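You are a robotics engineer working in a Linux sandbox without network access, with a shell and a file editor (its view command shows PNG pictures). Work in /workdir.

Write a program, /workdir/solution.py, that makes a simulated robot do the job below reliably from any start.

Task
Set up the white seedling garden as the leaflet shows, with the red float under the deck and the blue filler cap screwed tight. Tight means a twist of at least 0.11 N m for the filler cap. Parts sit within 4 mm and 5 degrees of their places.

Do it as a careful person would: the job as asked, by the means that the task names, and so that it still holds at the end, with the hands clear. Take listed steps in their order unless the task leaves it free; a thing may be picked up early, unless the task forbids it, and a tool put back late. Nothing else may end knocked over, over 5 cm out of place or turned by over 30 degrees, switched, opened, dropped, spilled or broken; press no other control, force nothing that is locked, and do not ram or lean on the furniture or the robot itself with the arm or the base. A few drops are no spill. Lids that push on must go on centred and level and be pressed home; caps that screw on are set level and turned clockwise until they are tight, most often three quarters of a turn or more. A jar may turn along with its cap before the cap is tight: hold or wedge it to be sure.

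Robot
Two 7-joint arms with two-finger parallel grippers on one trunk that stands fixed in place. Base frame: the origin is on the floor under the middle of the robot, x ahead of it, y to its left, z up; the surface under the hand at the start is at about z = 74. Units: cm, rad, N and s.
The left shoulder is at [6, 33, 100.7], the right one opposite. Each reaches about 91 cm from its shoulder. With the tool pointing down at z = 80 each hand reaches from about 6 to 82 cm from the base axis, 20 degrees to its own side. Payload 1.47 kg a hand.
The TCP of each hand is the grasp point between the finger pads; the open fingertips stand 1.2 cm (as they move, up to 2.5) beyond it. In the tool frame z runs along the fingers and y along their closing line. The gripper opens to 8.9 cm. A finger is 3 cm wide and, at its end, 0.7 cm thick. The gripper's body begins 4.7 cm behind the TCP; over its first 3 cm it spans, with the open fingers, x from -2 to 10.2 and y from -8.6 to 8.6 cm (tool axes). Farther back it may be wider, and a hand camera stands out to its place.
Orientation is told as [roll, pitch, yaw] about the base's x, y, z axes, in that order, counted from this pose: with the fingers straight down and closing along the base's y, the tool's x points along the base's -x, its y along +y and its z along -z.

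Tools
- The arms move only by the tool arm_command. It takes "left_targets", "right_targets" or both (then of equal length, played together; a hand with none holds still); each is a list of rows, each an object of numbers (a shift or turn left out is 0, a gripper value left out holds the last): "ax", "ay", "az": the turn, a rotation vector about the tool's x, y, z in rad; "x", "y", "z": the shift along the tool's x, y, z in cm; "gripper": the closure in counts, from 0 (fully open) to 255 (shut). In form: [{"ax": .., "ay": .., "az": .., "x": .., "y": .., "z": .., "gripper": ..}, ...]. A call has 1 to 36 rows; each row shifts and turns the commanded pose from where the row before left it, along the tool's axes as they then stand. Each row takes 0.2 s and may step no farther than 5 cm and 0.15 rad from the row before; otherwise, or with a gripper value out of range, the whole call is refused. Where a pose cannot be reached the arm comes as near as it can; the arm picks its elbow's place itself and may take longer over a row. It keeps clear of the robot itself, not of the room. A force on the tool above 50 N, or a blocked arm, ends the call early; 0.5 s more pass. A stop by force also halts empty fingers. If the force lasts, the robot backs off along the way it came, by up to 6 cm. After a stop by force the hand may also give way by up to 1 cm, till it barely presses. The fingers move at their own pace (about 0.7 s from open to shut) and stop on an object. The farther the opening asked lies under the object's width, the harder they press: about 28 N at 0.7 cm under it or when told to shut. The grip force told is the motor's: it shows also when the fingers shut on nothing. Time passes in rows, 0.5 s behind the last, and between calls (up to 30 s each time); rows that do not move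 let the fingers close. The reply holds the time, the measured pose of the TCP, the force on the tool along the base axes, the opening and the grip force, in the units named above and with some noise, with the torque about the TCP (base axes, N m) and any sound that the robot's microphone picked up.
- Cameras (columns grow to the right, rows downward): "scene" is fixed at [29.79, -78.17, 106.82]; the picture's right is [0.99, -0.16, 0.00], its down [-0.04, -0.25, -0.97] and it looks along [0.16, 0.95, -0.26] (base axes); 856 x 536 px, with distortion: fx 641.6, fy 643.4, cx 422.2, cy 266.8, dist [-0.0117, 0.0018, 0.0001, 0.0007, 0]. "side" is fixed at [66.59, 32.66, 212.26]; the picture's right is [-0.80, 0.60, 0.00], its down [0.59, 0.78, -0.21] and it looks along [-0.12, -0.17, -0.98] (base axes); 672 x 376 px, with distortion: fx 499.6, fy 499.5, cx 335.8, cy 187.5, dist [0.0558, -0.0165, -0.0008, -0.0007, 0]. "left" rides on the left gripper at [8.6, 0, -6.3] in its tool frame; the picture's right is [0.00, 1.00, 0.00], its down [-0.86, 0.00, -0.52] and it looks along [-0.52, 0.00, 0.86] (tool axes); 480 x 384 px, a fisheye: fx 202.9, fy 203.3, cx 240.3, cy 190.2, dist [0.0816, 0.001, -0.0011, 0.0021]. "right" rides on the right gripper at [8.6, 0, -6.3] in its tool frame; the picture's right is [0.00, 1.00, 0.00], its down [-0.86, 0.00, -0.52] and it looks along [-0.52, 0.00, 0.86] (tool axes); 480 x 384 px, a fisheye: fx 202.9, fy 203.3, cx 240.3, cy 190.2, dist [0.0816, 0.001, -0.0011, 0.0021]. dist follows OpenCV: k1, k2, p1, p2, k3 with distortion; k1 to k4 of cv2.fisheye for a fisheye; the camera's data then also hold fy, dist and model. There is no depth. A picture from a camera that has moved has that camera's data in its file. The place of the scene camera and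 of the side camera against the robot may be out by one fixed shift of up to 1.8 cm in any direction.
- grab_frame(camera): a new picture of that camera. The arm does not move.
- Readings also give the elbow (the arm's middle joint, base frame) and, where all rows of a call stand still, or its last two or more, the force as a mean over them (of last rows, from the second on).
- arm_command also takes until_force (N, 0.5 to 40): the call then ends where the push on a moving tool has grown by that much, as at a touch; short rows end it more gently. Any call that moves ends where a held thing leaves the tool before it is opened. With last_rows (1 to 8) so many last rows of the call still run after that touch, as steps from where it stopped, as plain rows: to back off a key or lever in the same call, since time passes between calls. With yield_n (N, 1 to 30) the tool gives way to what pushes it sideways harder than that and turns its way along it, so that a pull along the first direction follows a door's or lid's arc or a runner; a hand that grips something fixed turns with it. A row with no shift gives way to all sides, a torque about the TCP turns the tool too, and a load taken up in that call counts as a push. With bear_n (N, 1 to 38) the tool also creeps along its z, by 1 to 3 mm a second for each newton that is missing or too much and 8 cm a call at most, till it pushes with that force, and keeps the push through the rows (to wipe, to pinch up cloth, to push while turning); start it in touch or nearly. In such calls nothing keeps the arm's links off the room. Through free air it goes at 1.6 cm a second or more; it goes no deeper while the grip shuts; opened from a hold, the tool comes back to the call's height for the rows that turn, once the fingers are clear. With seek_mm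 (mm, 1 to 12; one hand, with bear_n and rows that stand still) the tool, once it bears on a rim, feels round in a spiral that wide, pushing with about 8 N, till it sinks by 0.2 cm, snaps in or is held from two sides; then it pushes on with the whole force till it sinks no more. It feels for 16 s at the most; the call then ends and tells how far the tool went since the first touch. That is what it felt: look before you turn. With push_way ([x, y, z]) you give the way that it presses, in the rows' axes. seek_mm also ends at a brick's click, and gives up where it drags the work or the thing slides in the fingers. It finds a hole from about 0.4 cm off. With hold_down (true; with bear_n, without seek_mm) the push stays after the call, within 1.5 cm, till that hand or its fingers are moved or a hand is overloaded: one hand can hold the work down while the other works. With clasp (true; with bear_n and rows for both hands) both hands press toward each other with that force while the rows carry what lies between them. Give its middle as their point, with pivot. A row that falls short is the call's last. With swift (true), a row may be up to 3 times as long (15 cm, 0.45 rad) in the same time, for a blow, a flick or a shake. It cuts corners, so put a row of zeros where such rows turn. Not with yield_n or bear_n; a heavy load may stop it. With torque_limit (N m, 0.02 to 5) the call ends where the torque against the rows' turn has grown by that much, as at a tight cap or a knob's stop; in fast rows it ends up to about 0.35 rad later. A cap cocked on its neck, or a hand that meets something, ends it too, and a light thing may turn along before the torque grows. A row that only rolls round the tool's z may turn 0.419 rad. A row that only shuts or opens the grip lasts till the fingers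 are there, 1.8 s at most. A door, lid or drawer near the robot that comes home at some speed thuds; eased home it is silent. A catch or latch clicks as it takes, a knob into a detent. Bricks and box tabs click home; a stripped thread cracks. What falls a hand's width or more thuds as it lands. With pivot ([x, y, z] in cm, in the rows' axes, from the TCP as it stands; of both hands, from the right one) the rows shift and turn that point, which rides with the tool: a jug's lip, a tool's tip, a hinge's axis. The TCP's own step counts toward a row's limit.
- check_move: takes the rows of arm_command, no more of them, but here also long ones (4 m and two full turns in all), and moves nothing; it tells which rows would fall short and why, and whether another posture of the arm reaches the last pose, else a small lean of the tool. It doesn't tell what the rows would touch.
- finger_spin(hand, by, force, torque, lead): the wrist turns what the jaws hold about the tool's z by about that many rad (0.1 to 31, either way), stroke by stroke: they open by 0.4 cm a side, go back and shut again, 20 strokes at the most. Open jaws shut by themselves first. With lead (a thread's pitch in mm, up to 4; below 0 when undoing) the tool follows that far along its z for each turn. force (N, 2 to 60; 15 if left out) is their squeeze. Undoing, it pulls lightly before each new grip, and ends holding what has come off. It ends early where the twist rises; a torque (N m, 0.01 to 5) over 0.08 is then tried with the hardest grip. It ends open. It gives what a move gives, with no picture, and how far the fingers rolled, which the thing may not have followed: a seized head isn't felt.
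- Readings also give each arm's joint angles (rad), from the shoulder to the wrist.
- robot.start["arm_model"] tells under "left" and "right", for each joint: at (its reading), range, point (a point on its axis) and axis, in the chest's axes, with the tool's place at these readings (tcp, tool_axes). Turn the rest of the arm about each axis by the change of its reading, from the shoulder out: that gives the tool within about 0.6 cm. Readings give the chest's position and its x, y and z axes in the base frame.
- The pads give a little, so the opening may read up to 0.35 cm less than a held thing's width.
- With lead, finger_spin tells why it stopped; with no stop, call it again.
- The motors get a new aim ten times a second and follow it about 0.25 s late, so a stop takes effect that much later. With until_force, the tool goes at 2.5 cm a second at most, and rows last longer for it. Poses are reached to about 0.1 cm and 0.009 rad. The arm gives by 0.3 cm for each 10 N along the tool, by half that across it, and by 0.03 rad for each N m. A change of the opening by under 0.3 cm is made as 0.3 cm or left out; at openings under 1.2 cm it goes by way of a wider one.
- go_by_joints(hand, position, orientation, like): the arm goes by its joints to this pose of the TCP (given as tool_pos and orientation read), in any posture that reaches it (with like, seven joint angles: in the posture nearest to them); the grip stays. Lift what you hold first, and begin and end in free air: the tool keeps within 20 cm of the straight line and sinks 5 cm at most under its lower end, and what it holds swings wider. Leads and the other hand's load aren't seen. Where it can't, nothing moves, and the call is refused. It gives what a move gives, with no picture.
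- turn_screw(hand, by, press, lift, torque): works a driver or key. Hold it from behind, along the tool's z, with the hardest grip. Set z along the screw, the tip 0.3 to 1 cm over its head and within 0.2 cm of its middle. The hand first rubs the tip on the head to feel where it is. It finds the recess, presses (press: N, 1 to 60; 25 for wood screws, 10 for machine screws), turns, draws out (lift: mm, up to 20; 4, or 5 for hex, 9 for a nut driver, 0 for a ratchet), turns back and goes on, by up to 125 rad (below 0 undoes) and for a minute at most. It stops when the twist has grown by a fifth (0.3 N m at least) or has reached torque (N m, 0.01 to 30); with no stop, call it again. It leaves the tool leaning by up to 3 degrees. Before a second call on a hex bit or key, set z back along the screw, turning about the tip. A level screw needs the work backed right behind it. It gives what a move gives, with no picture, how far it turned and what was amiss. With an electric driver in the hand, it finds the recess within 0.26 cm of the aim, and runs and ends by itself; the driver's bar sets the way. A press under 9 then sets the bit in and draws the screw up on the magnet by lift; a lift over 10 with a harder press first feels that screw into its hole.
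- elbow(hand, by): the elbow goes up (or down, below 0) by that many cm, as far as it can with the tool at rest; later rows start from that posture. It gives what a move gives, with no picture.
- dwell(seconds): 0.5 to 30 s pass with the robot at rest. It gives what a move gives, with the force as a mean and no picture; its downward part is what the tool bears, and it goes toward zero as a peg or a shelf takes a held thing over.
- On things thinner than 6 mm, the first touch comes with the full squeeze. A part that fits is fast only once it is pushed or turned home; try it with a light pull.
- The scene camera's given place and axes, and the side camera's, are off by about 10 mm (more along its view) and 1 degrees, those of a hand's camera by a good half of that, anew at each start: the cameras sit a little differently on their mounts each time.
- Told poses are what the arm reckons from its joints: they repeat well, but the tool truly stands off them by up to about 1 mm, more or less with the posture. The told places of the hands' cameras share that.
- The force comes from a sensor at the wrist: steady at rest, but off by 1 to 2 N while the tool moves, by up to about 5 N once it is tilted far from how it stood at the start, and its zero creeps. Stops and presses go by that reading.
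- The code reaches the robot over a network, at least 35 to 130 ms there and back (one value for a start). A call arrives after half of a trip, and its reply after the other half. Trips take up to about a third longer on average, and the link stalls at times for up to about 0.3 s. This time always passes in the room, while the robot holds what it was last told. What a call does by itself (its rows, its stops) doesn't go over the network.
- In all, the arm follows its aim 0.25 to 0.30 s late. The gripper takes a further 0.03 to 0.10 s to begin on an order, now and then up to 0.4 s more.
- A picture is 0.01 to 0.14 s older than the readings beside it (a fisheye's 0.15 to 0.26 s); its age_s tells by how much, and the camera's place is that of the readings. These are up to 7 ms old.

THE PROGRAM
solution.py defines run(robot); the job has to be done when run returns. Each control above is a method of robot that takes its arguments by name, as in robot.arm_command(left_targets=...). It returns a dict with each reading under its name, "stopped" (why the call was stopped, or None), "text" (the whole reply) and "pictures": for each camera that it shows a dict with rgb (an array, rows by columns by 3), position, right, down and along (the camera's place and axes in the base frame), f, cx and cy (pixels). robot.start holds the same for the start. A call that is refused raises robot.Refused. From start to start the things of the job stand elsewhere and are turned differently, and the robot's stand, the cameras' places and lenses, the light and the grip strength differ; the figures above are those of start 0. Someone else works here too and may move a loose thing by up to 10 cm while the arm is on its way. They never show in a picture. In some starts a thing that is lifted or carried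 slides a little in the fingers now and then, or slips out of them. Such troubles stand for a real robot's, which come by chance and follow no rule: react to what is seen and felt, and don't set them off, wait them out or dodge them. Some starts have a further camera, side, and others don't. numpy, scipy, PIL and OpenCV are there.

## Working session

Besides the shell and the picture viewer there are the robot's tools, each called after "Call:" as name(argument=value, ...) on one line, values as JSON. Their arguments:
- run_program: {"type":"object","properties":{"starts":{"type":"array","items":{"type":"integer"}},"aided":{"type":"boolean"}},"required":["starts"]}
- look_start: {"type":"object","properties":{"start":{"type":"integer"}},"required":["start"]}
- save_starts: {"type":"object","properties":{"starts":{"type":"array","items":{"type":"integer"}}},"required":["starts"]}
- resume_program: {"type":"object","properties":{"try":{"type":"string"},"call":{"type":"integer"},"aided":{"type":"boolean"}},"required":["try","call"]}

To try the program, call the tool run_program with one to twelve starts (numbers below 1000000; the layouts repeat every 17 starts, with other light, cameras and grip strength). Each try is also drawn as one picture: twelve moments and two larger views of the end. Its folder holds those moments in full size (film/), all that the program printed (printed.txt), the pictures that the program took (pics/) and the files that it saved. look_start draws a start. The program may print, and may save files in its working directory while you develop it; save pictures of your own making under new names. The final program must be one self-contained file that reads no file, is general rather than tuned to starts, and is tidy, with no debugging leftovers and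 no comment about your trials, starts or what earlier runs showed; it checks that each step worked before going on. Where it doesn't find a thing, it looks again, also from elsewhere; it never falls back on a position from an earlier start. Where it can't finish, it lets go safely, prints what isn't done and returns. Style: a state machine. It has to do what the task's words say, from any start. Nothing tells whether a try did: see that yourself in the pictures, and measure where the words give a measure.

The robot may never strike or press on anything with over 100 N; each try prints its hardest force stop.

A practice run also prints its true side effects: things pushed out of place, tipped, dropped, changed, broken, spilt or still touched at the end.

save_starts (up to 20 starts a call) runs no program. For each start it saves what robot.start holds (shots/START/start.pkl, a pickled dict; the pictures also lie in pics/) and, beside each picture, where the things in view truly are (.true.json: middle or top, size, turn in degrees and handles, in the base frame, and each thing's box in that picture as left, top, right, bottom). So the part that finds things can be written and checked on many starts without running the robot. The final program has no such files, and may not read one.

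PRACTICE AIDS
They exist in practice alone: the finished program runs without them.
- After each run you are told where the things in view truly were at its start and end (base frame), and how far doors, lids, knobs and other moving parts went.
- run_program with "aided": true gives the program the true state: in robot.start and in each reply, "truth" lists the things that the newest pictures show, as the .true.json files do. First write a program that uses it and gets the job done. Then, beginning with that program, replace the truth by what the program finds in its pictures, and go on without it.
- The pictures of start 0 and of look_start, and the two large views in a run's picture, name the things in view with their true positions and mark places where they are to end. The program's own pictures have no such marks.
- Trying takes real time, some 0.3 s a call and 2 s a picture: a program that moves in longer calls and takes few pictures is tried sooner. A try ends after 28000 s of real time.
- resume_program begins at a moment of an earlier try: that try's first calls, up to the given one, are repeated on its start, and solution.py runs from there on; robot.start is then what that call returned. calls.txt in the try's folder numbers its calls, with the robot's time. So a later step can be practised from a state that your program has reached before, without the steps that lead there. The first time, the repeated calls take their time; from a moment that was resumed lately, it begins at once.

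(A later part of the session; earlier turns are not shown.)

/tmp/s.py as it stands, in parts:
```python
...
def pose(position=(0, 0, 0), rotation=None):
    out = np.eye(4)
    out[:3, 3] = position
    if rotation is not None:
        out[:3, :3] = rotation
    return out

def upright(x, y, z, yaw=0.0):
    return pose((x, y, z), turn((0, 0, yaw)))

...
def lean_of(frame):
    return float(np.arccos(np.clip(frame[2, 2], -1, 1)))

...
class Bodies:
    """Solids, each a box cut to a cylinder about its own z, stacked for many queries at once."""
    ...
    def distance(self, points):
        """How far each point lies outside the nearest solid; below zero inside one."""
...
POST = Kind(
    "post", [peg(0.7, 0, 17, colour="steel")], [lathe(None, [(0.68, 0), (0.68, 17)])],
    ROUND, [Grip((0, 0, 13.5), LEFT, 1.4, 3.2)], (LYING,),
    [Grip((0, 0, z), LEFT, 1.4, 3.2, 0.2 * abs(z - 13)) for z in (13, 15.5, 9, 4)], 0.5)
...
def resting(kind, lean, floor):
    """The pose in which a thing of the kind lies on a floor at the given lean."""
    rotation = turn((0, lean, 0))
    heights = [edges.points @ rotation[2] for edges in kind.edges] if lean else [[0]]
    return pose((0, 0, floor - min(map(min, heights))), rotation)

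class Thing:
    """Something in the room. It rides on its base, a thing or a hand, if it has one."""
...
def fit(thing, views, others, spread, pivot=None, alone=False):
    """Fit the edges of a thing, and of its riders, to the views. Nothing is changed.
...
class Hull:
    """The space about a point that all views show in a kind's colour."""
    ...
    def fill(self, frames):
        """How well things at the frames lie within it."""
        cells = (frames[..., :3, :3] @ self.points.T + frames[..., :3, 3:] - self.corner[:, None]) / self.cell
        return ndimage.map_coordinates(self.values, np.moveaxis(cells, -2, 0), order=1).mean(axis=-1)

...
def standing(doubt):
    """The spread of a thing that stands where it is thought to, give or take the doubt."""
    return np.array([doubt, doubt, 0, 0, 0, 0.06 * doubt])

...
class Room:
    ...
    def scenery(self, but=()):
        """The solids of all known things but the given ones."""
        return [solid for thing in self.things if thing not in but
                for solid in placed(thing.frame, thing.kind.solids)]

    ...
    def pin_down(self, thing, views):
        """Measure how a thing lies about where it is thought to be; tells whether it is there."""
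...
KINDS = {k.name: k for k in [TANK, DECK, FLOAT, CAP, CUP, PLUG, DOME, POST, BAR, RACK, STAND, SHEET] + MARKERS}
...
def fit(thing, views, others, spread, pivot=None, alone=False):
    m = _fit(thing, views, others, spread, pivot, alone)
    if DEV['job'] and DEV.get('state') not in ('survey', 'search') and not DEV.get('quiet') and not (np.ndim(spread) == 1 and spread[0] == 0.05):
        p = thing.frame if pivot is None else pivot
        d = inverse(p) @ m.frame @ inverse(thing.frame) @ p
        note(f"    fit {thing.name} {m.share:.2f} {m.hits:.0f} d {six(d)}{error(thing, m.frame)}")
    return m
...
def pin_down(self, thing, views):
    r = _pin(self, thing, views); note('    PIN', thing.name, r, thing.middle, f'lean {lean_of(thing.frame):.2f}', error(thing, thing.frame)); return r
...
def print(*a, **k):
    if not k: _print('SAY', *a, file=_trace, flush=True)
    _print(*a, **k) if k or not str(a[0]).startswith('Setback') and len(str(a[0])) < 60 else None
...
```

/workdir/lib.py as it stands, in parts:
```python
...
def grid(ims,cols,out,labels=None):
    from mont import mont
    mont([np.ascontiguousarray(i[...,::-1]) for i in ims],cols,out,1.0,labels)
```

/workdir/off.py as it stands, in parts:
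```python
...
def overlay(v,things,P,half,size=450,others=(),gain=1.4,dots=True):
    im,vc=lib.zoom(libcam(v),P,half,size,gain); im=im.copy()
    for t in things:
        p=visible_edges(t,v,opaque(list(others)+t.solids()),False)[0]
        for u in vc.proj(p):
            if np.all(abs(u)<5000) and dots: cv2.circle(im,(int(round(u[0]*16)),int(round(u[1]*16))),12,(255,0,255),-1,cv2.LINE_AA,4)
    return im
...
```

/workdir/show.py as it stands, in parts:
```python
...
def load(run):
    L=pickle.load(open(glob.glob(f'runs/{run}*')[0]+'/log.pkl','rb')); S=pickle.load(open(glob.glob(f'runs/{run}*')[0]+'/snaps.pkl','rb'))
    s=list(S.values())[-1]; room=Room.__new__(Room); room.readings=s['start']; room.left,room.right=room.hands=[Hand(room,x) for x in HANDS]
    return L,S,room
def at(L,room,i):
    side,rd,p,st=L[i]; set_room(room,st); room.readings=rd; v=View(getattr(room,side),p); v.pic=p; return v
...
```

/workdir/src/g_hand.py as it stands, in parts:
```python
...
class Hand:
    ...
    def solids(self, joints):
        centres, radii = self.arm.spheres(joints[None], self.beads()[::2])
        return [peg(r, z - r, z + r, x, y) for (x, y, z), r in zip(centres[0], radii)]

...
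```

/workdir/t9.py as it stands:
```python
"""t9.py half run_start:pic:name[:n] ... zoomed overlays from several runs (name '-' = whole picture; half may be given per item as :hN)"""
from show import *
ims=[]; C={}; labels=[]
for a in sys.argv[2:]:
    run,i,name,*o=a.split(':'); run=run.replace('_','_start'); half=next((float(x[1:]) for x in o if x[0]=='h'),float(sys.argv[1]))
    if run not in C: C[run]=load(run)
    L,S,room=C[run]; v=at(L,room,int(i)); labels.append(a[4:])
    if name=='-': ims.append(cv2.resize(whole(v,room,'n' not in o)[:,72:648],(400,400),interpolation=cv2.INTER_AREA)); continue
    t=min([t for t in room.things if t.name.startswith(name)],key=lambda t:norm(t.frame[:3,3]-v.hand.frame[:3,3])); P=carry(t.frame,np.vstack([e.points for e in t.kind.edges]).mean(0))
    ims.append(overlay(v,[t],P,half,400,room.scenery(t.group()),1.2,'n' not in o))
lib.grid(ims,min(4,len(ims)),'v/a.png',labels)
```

View /workdir/v/a.png

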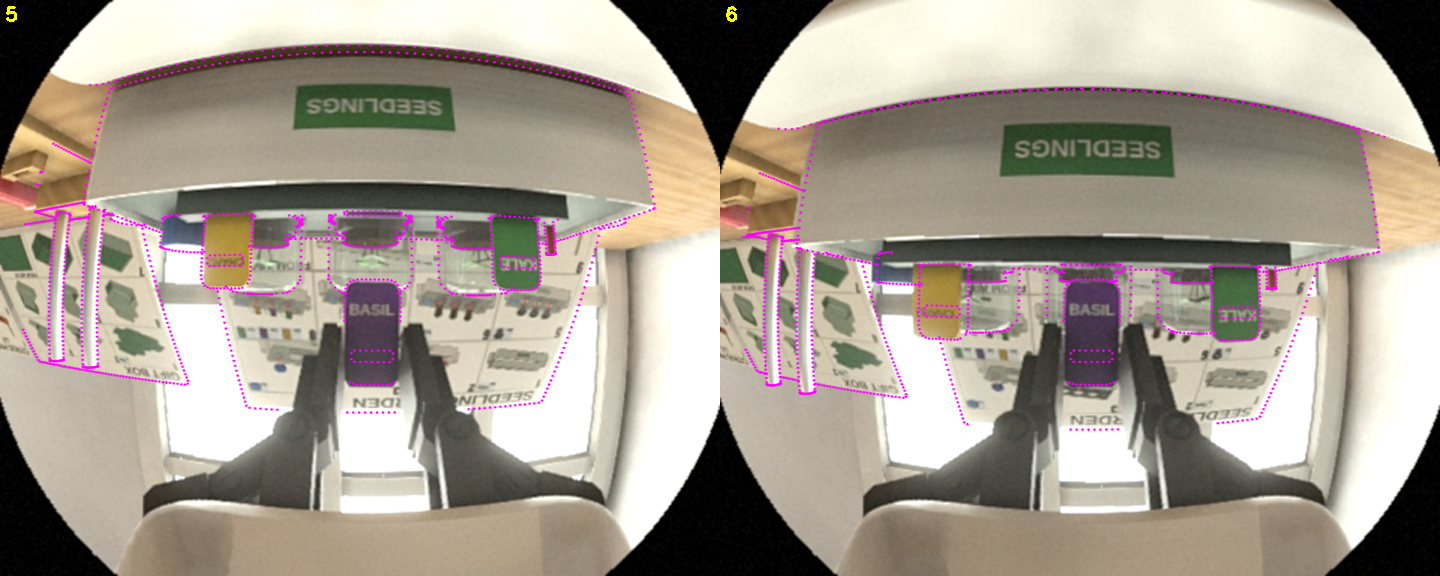

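```bash
cd /workdir && python3 t9.py 5 034_136:52:- 034_136:55:- 034_136:58:- 034_136:66:- 034_125:84:- 034_125:89:- 034_125:97:- 034_128:149:- 034_128:151:- 034_131:40:- 034_135:143:- 034_126:23:- 2>&1 | tail -3
```

```text
(no output)
```

View /workdir/v/a.png

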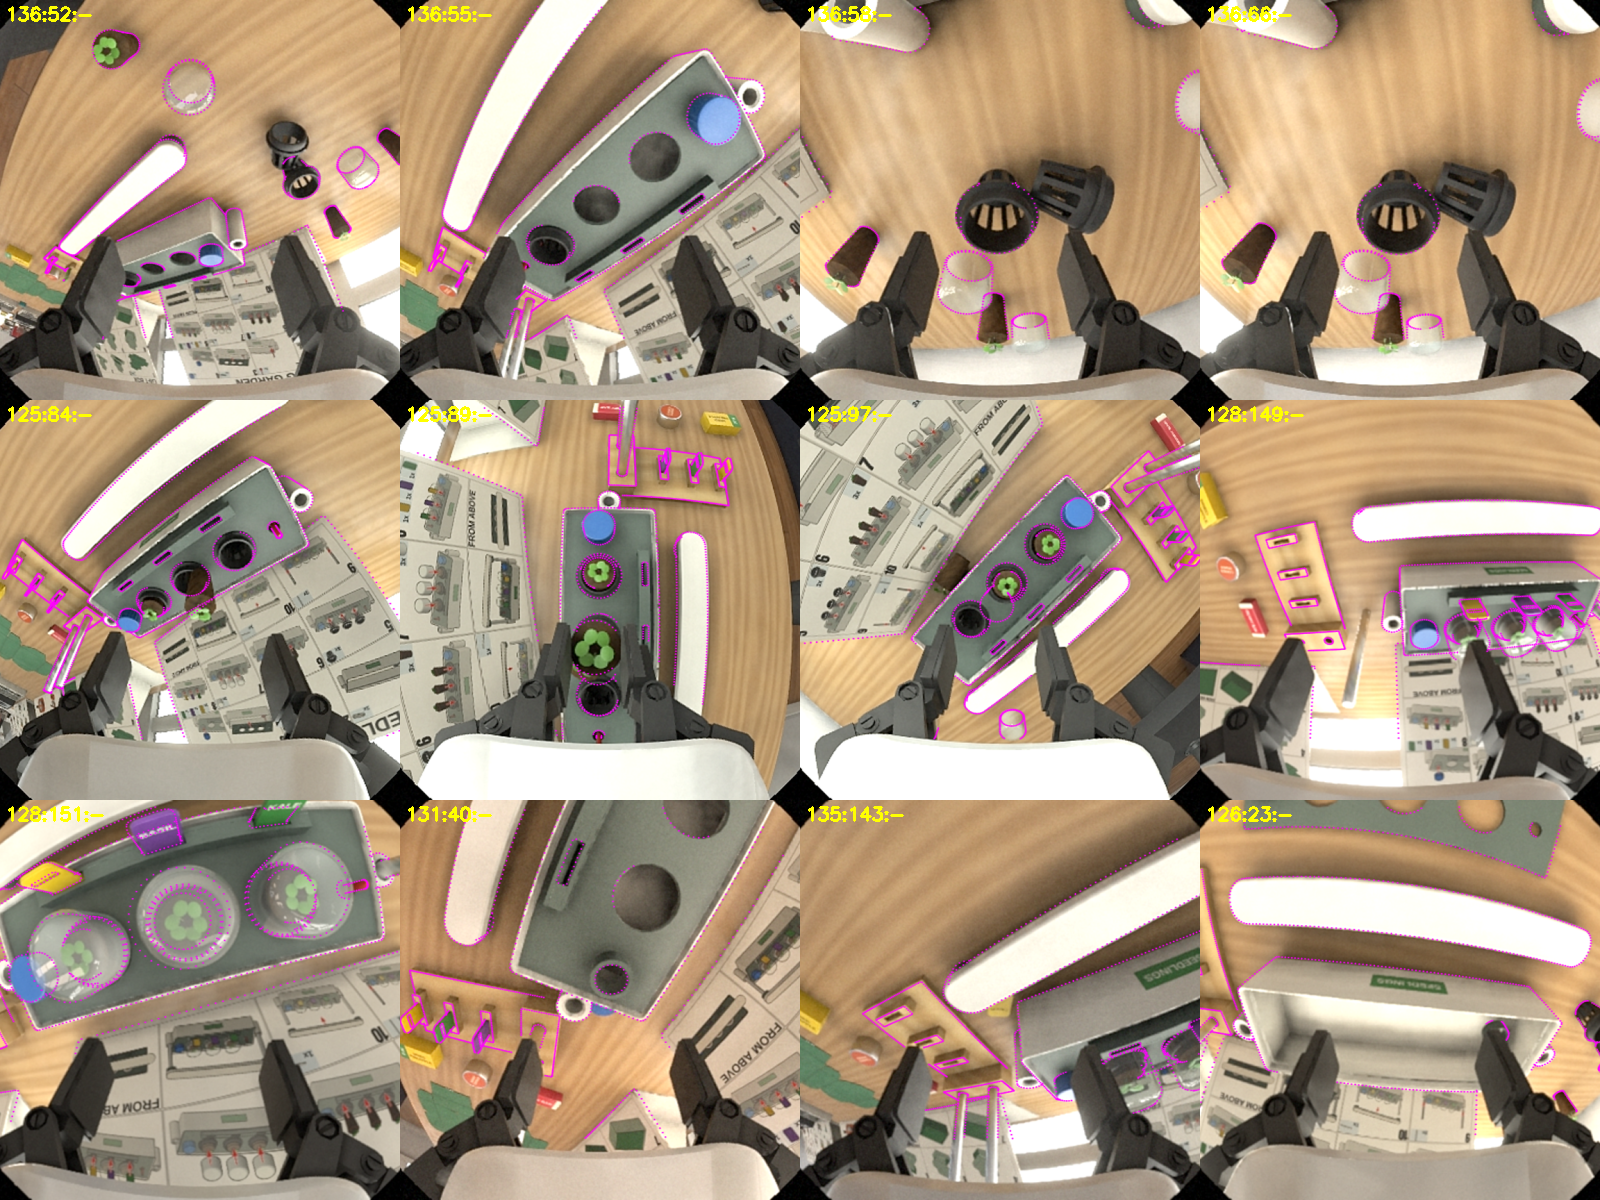

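```bash
cd /workdir && cat > z5.py <<'P'
from z1 import *
def case(run,pic,name,mid,lean,yaw=None):
    L,S,room=load(run); views=[at(L,room,i) for i in range(pic-5,pic+1)]; views=views[3:]+views[:3]
    t=Thing(KINDS[name],upright(0,0,0,yaw or 0)@resting(KINDS[name],lean,74)); t.frame=pose(np.array(mid)-t.middle)@t.frame
    ok=room.pin_down(t,views); m=fit(t,views,room.scenery(),standing(.05)); h=Hull(t.kind,views,room.scenery(),t.middle); fill=h.fill(t.frame)
    pts=h.corner+h.cell*np.argwhere(h.values>=0.7*fill)
    print(run,pic,name,ok,t.middle,f'lean {lean_of(t.frame):.2f} share {m.share:.2f} n {m.count} fill {fill:.2f} surplus {np.mean(Bodies(t.solids()).distance(pts)>1.2):.2f}',[round(fit(t,[v],room.scenery(),standing(.05)).share,2) for v in views])
    return room,t,views
if __name__=='__main__':
  ims=[]
  for c in [('034_start135',144,'yellow marker',(54.4,-28,74.14),1.57),('034_start135',163,'yellow marker',(54.4,-28,74.14),1.57),('034_start136',56,'net cup',(56.05,-2.19,78.64),0),('034_start128',152,'post',(63.07,-9.13,74.68),1.57,1.52),('034_start126',48,'float',(32.45,-10.34,75.41),1.71,-1.5)]:
    room,t,views=case(*c); ims+=[overlay(v,[t],t.middle,9 if t.kind is POST else 5,300,room.scenery(),1.2,True) for v in views[:3]]
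  lib.grid(ims,6,'v/a.png',['']*len(ims))
P
python3 z5.py; grep -n "find post\|best post" runs/034_start128/trace.txt | tail -8 | cut -c1-150
```

```text
034_start135 144 yellow marker False [ 54.43 -27.95  74.14] lean 1.57 share 0.66 n 225 fill 0.15 surplus 0.28 [0.0, np.float64(0.62), np.float64(0.66), np.float64(0.85), 0.0, np.float64(0.51)]
034_start135 163 yellow marker False [ 54.55 -27.94  74.14] lean 1.57 share 0.79 n 425 fill 0.37 surplus 0.34 [np.float64(0.75), np.float64(0.75), np.float64(0.88), np.float64(0.76), np.float64(0.68), np.float64(0.76)]
034_start136 56 net cup True [56.05 -2.19 78.65] lean 0.03 share 0.84 n 130 fill 0.00 surplus 0.94 [np.float64(0.78), np.float64(0.81), np.float64(0.84), np.float64(0.62), np.float64(0.68), np.float64(0.86)]
034_start128 152 post True [63.07 -9.11 74.68] lean 1.57 share 0.90 n 102 fill 0.10 surplus 0.99 [0.0, np.float64(0.86), np.float64(0.93), 0.0, 0.0, 0.0]
034_start126 48 float False [ 32.44 -10.33  75.41] lean 1.71 share 0.52 n 687 fill 0.20 surplus 0.18 [np.float64(0.13), np.float64(0.14), np.float64(0.66), np.float64(0.71), np.float64(0.72), np.float64(0.81)]
947:    best post 0.78 72 d [-0.65  0.04  0.96 -0.08 -0.09 -0.01] lean 0.00
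1006:    find post lean 1.6 z 75 0.68[65.1 -1.4] 0.51[ 70.7 -72.2] 0.49[ 70.8 -60. ]
1007:    find post lean 0.0 z 80 0.59[56.9  7.5] 0.33[53.8  2.7]
1008:    find post lean 1.6 z 81 0.34[51.1 -1.3] 0.33[ 50.2 -18.7]
1009:    best post 0.37 81 d [ -6.55 -11.64 -15.58  -0.43   0.3   -6.48] lean 0.01
1010:    best post 0.46 117 d [   0.09   -0.21  -15.72    0.46   -0.05 -144.49] lean 0.01
1015:    best post 0.39 98 d [-0.32 -0.31  0.17 -0.49 -0.55  0.  ] lean 1.56
1016:    best post 0.90 95 d [-1.25  0.87 -0.4   0.55 -0.03  0.11] lean 1.57
```

View /workdir/v/a.png

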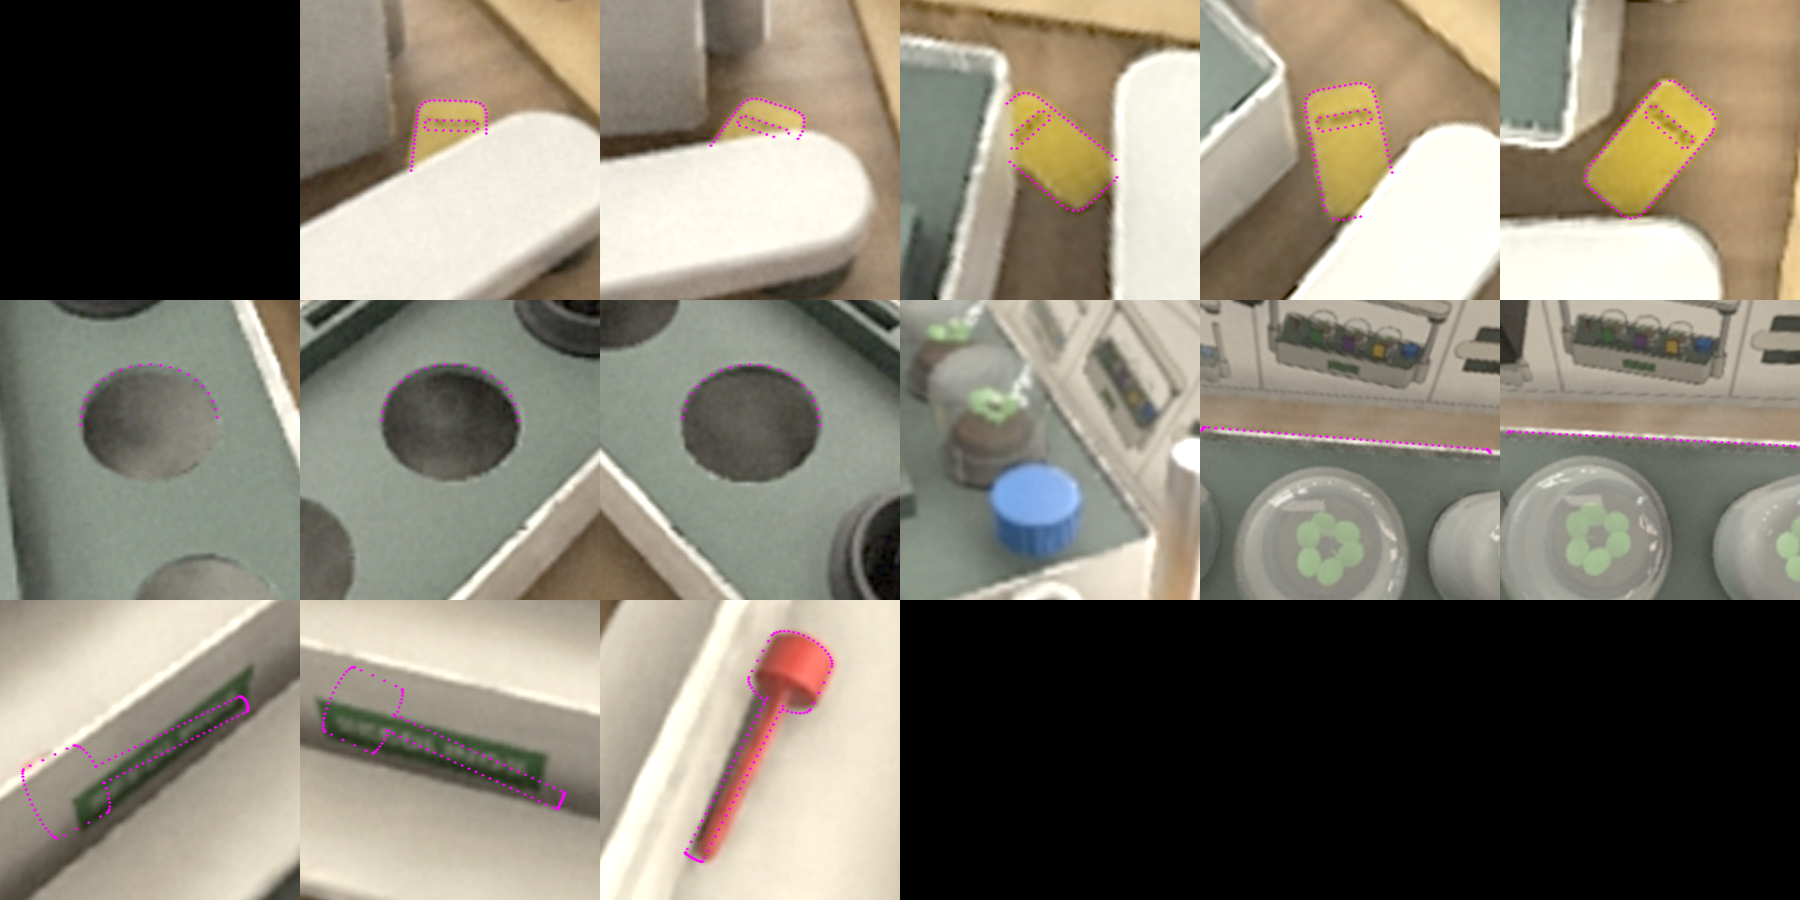

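```bash
cd /workdir && ls src && wc -l src/*.py && cat src/a_*.py src/b_*.py src/c_*.py src/d_*.py
```

```text
a_head.py
b_shape.py
c_solid.py
d_parts.py
e_arm.py
f_sight.py
g_hand.py
h_room.py
i_plan.py
j_job.py
   92 src/a_head.py
   72 src/b_shape.py
   67 src/c_solid.py
  206 src/d_parts.py
  124 src/e_arm.py
  295 src/f_sight.py
  291 src/g_hand.py
  262 src/h_room.py
  160 src/i_plan.py
  423 src/j_job.py
 1992 total
"""Assemble the seedling garden as its leaflet shows.

A state machine takes the leaflet's steps in order: float, deck, filler cap, net cups, plugs,
domes, markers, posts, lamp bar. Parts are found and measured by fitting their shapes to the
hand cameras' pictures, and each step is checked before the next begins. Units: cm, rad, N.
"""
from collections import namedtuple
from contextlib import suppress
from copy import copy
from itertools import product

import cv2
import numpy as np
from scipy import ndimage
from scipy.sparse.csgraph import dijkstra
from scipy.spatial.transform import Rotation

TABLE = 74.0
AHEAD, LEFT, UP = np.eye(3)
TOOL_DOWN = np.diag([-1.0, 1.0, -1.0])
HANDS = ("left", "right")


class Setback(Exception):
    """A step went wrong in a way that another attempt may mend."""


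class Unreachable(Setback):
    """An arm has no clear posture or way for a move; it hasn't moved."""


# ---------------------------------------------------------------- poses (4 x 4 matrices)

def turn(vector):
    """The rotation matrix of a rotation vector."""
    return cv2.Rodrigues(np.asarray(vector, float))[0]


def turn_of(matrix):
    """The rotation vector of a rotation matrix or pose."""
    return Rotation.from_matrix(matrix[:3, :3]).as_rotvec()


def pose(position=(0, 0, 0), rotation=None):
    out = np.eye(4)
    out[:3, 3] = position
    if rotation is not None:
        out[:3, :3] = rotation
    return out


def upright(x, y, z, yaw=0.0):
    return pose((x, y, z), turn((0, 0, yaw)))


def nudge(six):
    """The pose of three shifts and a rotation vector."""
    return pose(six[:3], turn(six[3:]))


def inverse(frame):
    return pose(-frame[:3, :3].T @ frame[:3, 3], frame[:3, :3].T)


def carry(frame, points):
    return np.asarray(points, float) @ frame[:3, :3].T + frame[:3, 3]


def raised(frame, height):
    return pose((0, 0, height)) @ frame


def yaw_of(frame):
    return float(np.arctan2(-frame[0, 1], frame[1, 1]))


def lean_of(frame):
    return float(np.arccos(np.clip(frame[2, 2], -1, 1)))


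def wrap(angle, period=2 * np.pi):
    return (angle + period / 2) % period - period / 2


def norm(vectors):
    return np.linalg.norm(vectors, axis=-1)


def unit(vectors):
    return vectors / (norm(vectors)[..., None] + 1e-12)


# ---------------------------------------------------------------- shapes as sampled edges

def circle(radius, x=0.0, y=0.0, count=40):
    angle = np.arange(count) * 2 * np.pi / count
    return np.c_[x + radius * np.cos(angle), y + radius * np.sin(angle)]


def oblong(length, width, x=0.0, y=0.0, corner=0.0):
    """A rectangle's outline, anticlockwise, with rounded corners."""
    points = []
    for k, (sx, sy) in enumerate(((1, 1), (-1, 1), (-1, -1), (1, -1))):
        steps = np.linspace(0.02, 0.98, 3 + int(4 * corner)) if corner else np.array([0.5])
        angle = (k + steps) * np.pi / 2
        points.append(np.c_[x + sx * (length / 2 - corner) + corner * np.cos(angle),
                            y + sy * (width / 2 - corner) + corner * np.sin(angle)])
    return np.vstack(points)


class Edges:
    """Points on a shape's edges, each with its tangent and the normals of its two faces.

    An edge counts where it is on the shape's outline; a painted one wherever its first face
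    shows. colour names what is expected on the inner side of the edge; None allows anything.
    """

    def __init__(self, colour, starts, ends, first, second, painted=False, spacing=0.4):
        counts = np.maximum(1, np.round(norm(ends - starts) / spacing).astype(int))
        index = np.repeat(np.arange(len(starts)), counts)
        share = np.concatenate([(np.arange(n) + 0.5) / n for n in counts])[:, None]
        self.colour, self.painted = colour, painted
        self.points = starts[index] + share * (ends - starts)[index]
        self.tangents = unit(ends - starts)[index]
        self.first, self.second = first[index], second[index]

    def seen_from(self, eye):
        """The visible points, their tangents and the ways that lead out of the colour."""
        one = np.sum(self.first * (eye - self.points), axis=1) > 0
        two = np.sum(self.second * (eye - self.points), axis=1) > 0
        keep = one if self.painted else one != two
        outward = self.second if self.painted else self.first + self.second
        return self.points[keep], self.tangents[keep], outward[keep]


def loft(colour, rings, hole=False, spacing=0.4):
    """The edges of a solid, or of a hole, through outlines at rising heights."""
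    grid = np.array([np.c_[outline, np.full(len(outline), z)] for outline, z in rings])
    ahead = np.roll(grid, -1, axis=1)
    sides = unit(np.cross(ahead[:-1] - grid[:-1], grid[1:] - grid[:-1])) * (-1 if hole else 1)
    lid = np.broadcast_to(UP, grid[:1].shape)
    faces = np.concatenate([-lid, sides, lid])
    groups = [(grid, ahead, faces[:-1], faces[1:])]
    if not hole:
        groups.append((grid[:-1], grid[1:], np.roll(sides, 1, axis=1), sides))
    columns = [np.vstack([group[k].reshape(-1, 3) for group in groups]) for k in range(4)]
    return Edges(colour, *columns, spacing=spacing)


def prism(colour, outline, low, high, **options):
    return loft(colour, [(outline, low), (outline, high)], **options)


def lathe(colour, profile, x=0.0, y=0.0, **options):
    return loft(colour, [(circle(radius, x, y), z) for radius, z in profile], **options)


def painted(colour, outline, z, turned=(0, 0, 0)):
    """An outline that has the colour inside, on a face that looks up until it is turned."""
    starts = np.c_[outline, np.full(len(outline), z)] @ turn(turned).T
    ends, face = np.roll(starts, -1, axis=0), turn(turned) @ UP
    return Edges(colour, starts, ends, np.broadcast_to(face, starts.shape),
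                 unit(np.cross(ends - starts, face)), painted=True, spacing=0.25)


# ---------------------------------------------------------------- shapes as solids

Solid = namedtuple("Solid", "frame half radius colour")


def block(length, width, low, high, x=0.0, y=0.0, colour=None):
    """A box. One with a colour serves to spot its thing; if it has no height, for that alone."""
    half = np.array([length, width, high - low]) / 2
    return Solid(pose((x, y, (low + high) / 2)), half, norm(half), colour)


def peg(radius, low, high, x=0.0, y=0.0, colour=None):
    return block(2 * radius, 2 * radius, low, high, x, y, colour)._replace(radius=radius)


def placed(frame, solids):
    return [solid._replace(frame=frame @ solid.frame) for solid in solids]


def beads(solids):
    """Spheres (x, y, z, radius) that roughly fill the solids."""
    rows = []
    for frame, half, _, _ in (solid for solid in solids if solid.half[2]):
        size = np.clip(half.min(), 0.8, 2.6)
        axes = [np.linspace(-1, 1, int(np.ceil(h / size / 1.3))) * max(h - size, 0) for h in half]
        centres = np.stack(np.meshgrid(*axes), axis=-1).reshape(-1, 3)
        rows.append(np.c_[carry(frame, centres), np.full(len(centres), size)])
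    return np.vstack(rows)


class Bodies:
    """Solids, each a box cut to a cylinder about its own z, stacked for many queries at once."""

    def __init__(self, solids):
        solids = [solid for solid in solids if solid.half[2]] or solids
        self.inward = np.array([inverse(solid.frame)[:3] for solid in solids], np.float32)
        self.halves = np.array([solid.half for solid in solids], np.float32).T[..., None]
        self.radii = np.array([solid.radius for solid in solids], np.float32)[:, None]

    def local(self, points):
        """The points' x, y and z in every solid's own frame."""
        flat = np.reshape(points, (-1, 3)).astype(np.float32)
        return (self.inward[..., :3] @ flat.T + self.inward[..., 3:]).swapaxes(0, 1)

    def distance(self, points):
        """How far each point lies outside the nearest solid; below zero inside one."""
        local = self.local(points)
        x, y, z = np.abs(local) - self.halves
        side = np.hypot(np.maximum(x, 0), np.maximum(y, 0)) + np.minimum(np.maximum(x, y), 0)
        side = np.maximum(side, np.hypot(local[0], local[1]) - self.radii)
        gap = np.hypot(np.maximum(side, 0), np.maximum(z, 0)) + np.minimum(np.maximum(side, z), 0)
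        return gap.min(axis=0).reshape(np.shape(points)[:-1])

    def hide(self, eye, points, slack=0.1):
        """Which points lie inside a solid, or behind one as the eye sees it."""
        start = self.local(eye)
        ray = self.local(points) - start + 1e-6
        one, two = (slack - self.halves - start) / ray, (self.halves - slack - start) / ray
        a = ray[0] ** 2 + ray[1] ** 2
        b = start[0] * ray[0] + start[1] * ray[1]
        c = start[0] ** 2 + start[1] ** 2 - (self.radii - slack) ** 2
        root = np.sqrt(np.maximum(b * b - a * c, 0))
        enter = np.maximum(np.minimum(one, two).max(axis=0), (-b - root) / a)
        leave = np.minimum(np.maximum(one, two).min(axis=0), (-b + root) / a)
        return ((enter < leave) & (enter > 0) & (enter < 1)).any(axis=0)


# ---------------------------------------------------------------- the parts

# Colours as log(red / green), log(green / blue) and 0.3 log(brightness), less the table's.
COLOURS = {
    "white": (-0.23, -0.28, 0.1), "slate": (-0.37, -0.25, -0.14), "black": (-0.17, -0.24, -0.45),
    "brown": (0.13, 0.15, -0.42), "clear": (-0.17, -0.2, 0.07), "red": (1.0, -0.12, -0.17),
    "blue": (-0.7, -0.84, -0.05), "green": (-0.57, 0.38, -0.12), "purple": (0.1, -0.75, -0.15),
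    "yellow": (0.0, 1.15, -0.08), "steel": (-0.2, -0.22, 0.0)}

# The fingertips reach down to point and close along a line over width, starting from opening.
# A grip with a cost is a second choice.
Grip = namedtuple("Grip", "point closing width opening cost", defaults=(0,))
# A kind looks the same in so many places in one turn about its z; ROUND stands for any turn.
# It can rest on a floor when turned about its y by any of its leans. Once it has toppled, it is
# taken by a pinch about a point. It counts as seen where the least share of its edges is found.
Kind = namedtuple("Kind", "name solids edges places grips leans pinches least tell",
                  defaults=(1, (), (0,), (), 0.4, None))
# A tell bears out a part whose edges could be mistaken. Of its points that face a camera, a
# share above low must have tints that pass the test, and a share above high leaves no doubt.
Tell = namedtuple("Tell", "points normals test low high")
ROUND, LYING, INVERTED = 24, np.pi / 2, np.pi

HOLE_XS, HOLE_Y, RAIL_Y = (-6.8, 0.0, 6.8), 1.2, -3.8
STEM_X, NECK_X, SOCKET_X = -12.2, 12.2, 16.3
PLATE, RAIL_TOP, NECK_TOP = 0.4, 1.9, 2.2
FOOT, FLOOR, LEDGE, RIM, SOCKET_TOP = 0.2, 0.55, 6.0, 7.07, 6.57

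TANK = Kind(
    "tank",
    [block(30, 11, RIM, RIM, colour="white"), block(30, 11, 0, FLOOR),
     peg(1.6, FLOOR, 2.0, STEM_X, HOLE_Y)]
    + [block(29.6, 0.7, 0, RIM, y=y) for y in (-5.15, 5.15)]
    + [block(0.7, 10.6, 0, RIM, x) for x in (-14.65, 14.65)]
    + [peg(1.37, 0, SOCKET_TOP, x) for x in (-SOCKET_X, SOCKET_X)]
    + [peg(1.37, SOCKET_TOP, SOCKET_TOP, x, colour="white") for x in (-SOCKET_X, SOCKET_X)]
    + [block(30, 0.5, RIM, RIM, y=y, colour="white") for y in (-5.3, 5.3)],
    [prism("white", oblong(30, 11, corner=0.4), FOOT, RIM),
     prism("slate", circle(1.6, STEM_X, HOLE_Y, 24), 0.5, 2.0, spacing=0.2)]
    + [prism("white", circle(1.37, x, 0, 24), FOOT, SOCKET_TOP) for x in (-SOCKET_X, SOCKET_X)])

DECK = Kind(
    "deck",
    [block(29.3, 10.3, 0, PLATE, colour="slate"), block(18.6, 1.25, PLATE, RAIL_TOP, y=RAIL_Y),
     peg(1.45, PLATE, NECK_TOP, NECK_X, HOLE_Y)],
    [prism("slate", oblong(29.3, 10.3), 0, PLATE),
     prism("slate", circle(0.7, STEM_X, HOLE_Y, 16), 0, PLATE, hole=True),
     painted("black", circle(1.05, NECK_X, HOLE_Y, 24), NECK_TOP)]
    + [prism("slate", circle(2.15, x, HOLE_Y), 0, PLATE, hole=True) for x in HOLE_XS]
    + [painted("black", oblong(2.55, 0.6, x, RAIL_Y), RAIL_TOP) for x in HOLE_XS],
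    grips=[Grip((x, RAIL_Y, 1.2), closing, 1.25, 3.0, 0.1 * abs(x)) for x in (0, -3.4, 3.4)
           for closing in (LEFT, -LEFT)])

FLOAT = Kind(
    "float", [peg(1.2, 0, 1.75, colour="red"), peg(0.3, 1.75, 8.1, colour="red")],
    [lathe("red", [(1.2, 0), (1.2, 1.75)]), lathe("red", [(0.3, 1.75), (0.3, 8.1)], spacing=0.25)],
    ROUND, [Grip((0, 0, 5.9), LEFT, 0.6, 2.6)], (0, LYING, 1.71),
    [Grip((0, 0, 6.0), LEFT, 0.6, 2.6), Grip((0, 0, 0.9), LEFT, 2.4, 4.0, 2)])

CAP = Kind(
    "cap", [peg(1.76, 0, 1.77, colour="blue")],
    [lathe("blue", [(1.76, 0), (1.76, 1.77)]), painted(None, circle(1.5), 0, (0, INVERTED, 0))],
    ROUND, [Grip((0, 0, 0.7), LEFT, 3.5, 5.2)], (0, LYING, INVERTED),
    [Grip((0, 0, 0.9), LEFT, 3.5, 5.2), Grip((0, 0, 0.9), UP, 1.77, 3.4, 4)])

CUP = Kind(
    "net cup",
    [peg(1.6, 0, 3.75, colour="black"), peg(1.9, 2.4, 3.75), peg(2.55, 3.75, 4.1, colour="black"),
     peg(2.15, 4.1, 5.0)],
    [lathe("black", [(1.45, 0), (2.08, 3.8)]), lathe("black", [(2.53, 3.8), (2.53, 4.18)]),
     lathe("black", [(2.22, 4.18), (2.09, 4.98)])],
    ROUND, [Grip((0, 0, 3.1), LEFT, 5.0, 6.6), Grip((0, 0, 4.3), LEFT, 4.35, 5.9, 8)],
    (0, 1.31, INVERTED), [Grip((0, 0, 3.9), LEFT, 5.0, 6.6), Grip((0, 0, 2.5), UP, 5.0, 6.6, 4)])

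PLUG = Kind(
    "plug", [peg(1.33, 0, 3.5, colour="brown"), peg(1.58, 3.5, 5.2, colour="brown"),
             peg(1.0, 5.8, 6.6, colour="green")],
    [lathe("brown", [(1.24, 0), (1.41, 2.5), (1.67, 5.17)])],
    ROUND, [Grip((0, 0, 4.2), LEFT, 3.3, 4.9)], (0, 1.49, INVERTED),
    [Grip((0, 0, 4.8), LEFT, 3.3, 4.9), Grip((0, 0, 1.5), LEFT, 2.9, 4.5, 2)],
    tell=Tell(np.c_[circle(0.6, count=12), np.full(12, 6.2)], 0.8 * UP,
              lambda tints: tints[:, 1] - tints[:, 0] > 0.25, 0.1, 0.35))

# All shows through a dome, but nothing looks dark.
SHELL = lathe("clear", [(2.53, 0), (2.5, 3.7), (2.25, 4.1), (1.7, 4.5), (0.8, 4.6)])
DOME = Kind(
    "dome", [peg(2.5, 0, 4.5, colour="clear")],
    [SHELL, prism("clear", circle(2.4), 0, 0.05, hole=True)],
    ROUND, [Grip((0, 0, 1.8), LEFT, 5.0, 6.6)], (0, LYING, INVERTED),
    [Grip((0, 0, 2.6), LEFT, 5.0, 6.6), Grip((0, 0, 2.3), UP, 4.6, 6.2, 4)],
    tell=Tell(SHELL.points, unit(SHELL.first + SHELL.second) * (SHELL.points[:, 2:] > 0.3),
              lambda tints: tints[:, 2] > -0.33, 0.8, 0.97))

MARKER_WIDTHS = ((1.5, 0), (2.1, 0.14), (2.4, 0.5), (2.4, 4.1), (2.1, 4.46), (1.5, 4.6))
MARKERS = [Kind(
    colour + " marker", [block(0.3, 2.4, 0, 4.6, colour=colour)],
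    [loft(colour, [(oblong(0.27, width), z) for width, z in MARKER_WIDTHS], spacing=0.2)]
    + [painted(None, oblong(0.5, 1.8, -3.33 * side), 0.135, (0, side * LYING, 0)) for side in (1, -1)],
    2, [Grip((0, 0, 2.6), LEFT, 2.4, 3.8)], (LYING,),
    [Grip((0, 0, 3.4), LEFT, 2.4, 3.8), Grip((0, 0, 2.3), UP, 4.6, 6.0, 4), Grip((0, 0, 2.8), AHEAD, 0.3, 2.0, 4)])
    for colour in ("green", "purple", "yellow")]

POST = Kind(
    "post", [peg(0.7, 0, 17, colour="steel")], [lathe(None, [(0.68, 0), (0.68, 17)])],
    ROUND, [Grip((0, 0, 13.5), LEFT, 1.4, 3.2)], (LYING,),
    [Grip((0, 0, z), LEFT, 1.4, 3.2, 0.2 * abs(z - 13)) for z in (13, 15.5, 9, 4)], 0.5)

BAR = Kind(
    "lamp bar",
    [block(36.4, 4.2, 2.2, 2.2, colour="white"), block(33, 4.2, 1.7, 2.75)]
    + [peg(1.85, 0, 2.75, x) for x in (-SOCKET_X, SOCKET_X)],
    [prism("white", oblong(36.4, 4.2, corner=1.9), 1.7, 2.75)]
    + [prism("slate", circle(1.8, x, 0, 24), 0, 1.7) for x in (-SOCKET_X, SOCKET_X)],
    2, [Grip((x, 0, 1.5), LEFT, 4.2, 5.2, 0.1 * abs(x)) for x in (0, -3.4, 3.4)], least=0.28)

# The rack's y runs from its markers to its posts.
RACK_MARKERS, RACK_POSTS = (0.0, 5.0, -5.0), ((-2.62, 11.7), (2.62, 11.7))
RACK = Kind(
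    "rack",
    [block(9.9, 18, 0, 1.1, y=2.55), block(9.9, 3.9, 0, 3.8, y=11.7)]
    + [block(4.7, 1.25, 1.1, 2.4, y=y) for y in RACK_MARKERS],
    [painted(None, oblong(9.9, 18, y=2.55), 1.1), painted(None, oblong(9.9, 3.9, y=11.7), 3.8)]
    + [painted(None, oblong(4.7, 1.25, y=y), 2.4) for y in RACK_MARKERS]
    + [painted("brown", circle(0.72, x, y, 16), 3.8) for x, y in RACK_POSTS])

# A leaflet leans back, toward its stand's y.
STAND = Kind("leaflet", [block(40, 13, 0, 4, y=10)] + [
    block(length, 6, 0, 0, length / 2 - 21.15, 3.2, "white") for length in (6, 30)], [])
SHEET = Kind("sheet", [block(42.3, 0.6, 0, 30.2, y=0.3)],
             [prism("white", oblong(42.3, 0.6, y=0.3), 0, 30.2, spacing=0.8)])
SHEET_ON_STAND = pose(rotation=turn((-0.49, 0, 0)))


def resting(kind, lean, floor):
    """The pose in which a thing of the kind lies on a floor at the given lean."""
    rotation = turn((0, lean, 0))
    heights = [edges.points @ rotation[2] for edges in kind.edges] if lean else [[0]]
    return pose((0, 0, floor - min(map(min, heights))), rotation)


class Thing:
    """Something in the room. It rides on its base, a thing or a hand, if it has one."""

    def __init__(self, kind, frame=np.eye(4), base=None):
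        self.kind, self.name = kind, kind.name
        self.base, self.riders, self.local = None, [], frame
        self.mount(base, frame)

    @property
    def frame(self):
        return self.base.frame @ self.local if self.base else self.local

    @frame.setter
    def frame(self, frame):
        self.local = inverse(self.base.frame) @ frame if self.base else frame

    @property
    def middle(self):
        points = beads(self.kind.solids)[:, :3]
        return carry(self.frame, (points.min(axis=0) + points.max(axis=0)) / 2)

    @property
    def outline(self):
        return carry(self.frame, np.vstack([edges.points for edges in self.kind.edges]))

    @property
    def floor(self):
        return self.outline[:, 2].min()

    def mount(self, base, local=None):
        """Let it ride on another base, or on none, where it is or at the given place on it."""
        frame = self.frame
        if self.base:
            self.base.riders.remove(self)
        if base:
            base.riders.append(self)
        self.base = base
        self.frame = frame
        if local is not None:
            self.local = local

    def root(self):
        return self.base.root() if isinstance(self.base, Thing) else self

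    def group(self):
        """The thing and all that rides on it."""
        return [self] + [thing for rider in self.riders for thing in rider.group()]

    def solids(self, origin=np.eye(4)):
        """The solids of its group, as seen from the given frame."""
        return [solid for thing in self.group()
                for solid in placed(inverse(origin) @ thing.frame, thing.kind.solids)]


def loaded_rack():
    rack = Thing(RACK)
    for kind, y in zip(MARKERS, RACK_MARKERS):
        Thing(kind, upright(0, y, 1.2, np.pi / 2), rack)
    for x, y in RACK_POSTS:
        Thing(POST, pose((x, y, 1.0)), rack)
    return rack


def leaflet():
    return Thing(SHEET, SHEET_ON_STAND, Thing(STAND)).base
```

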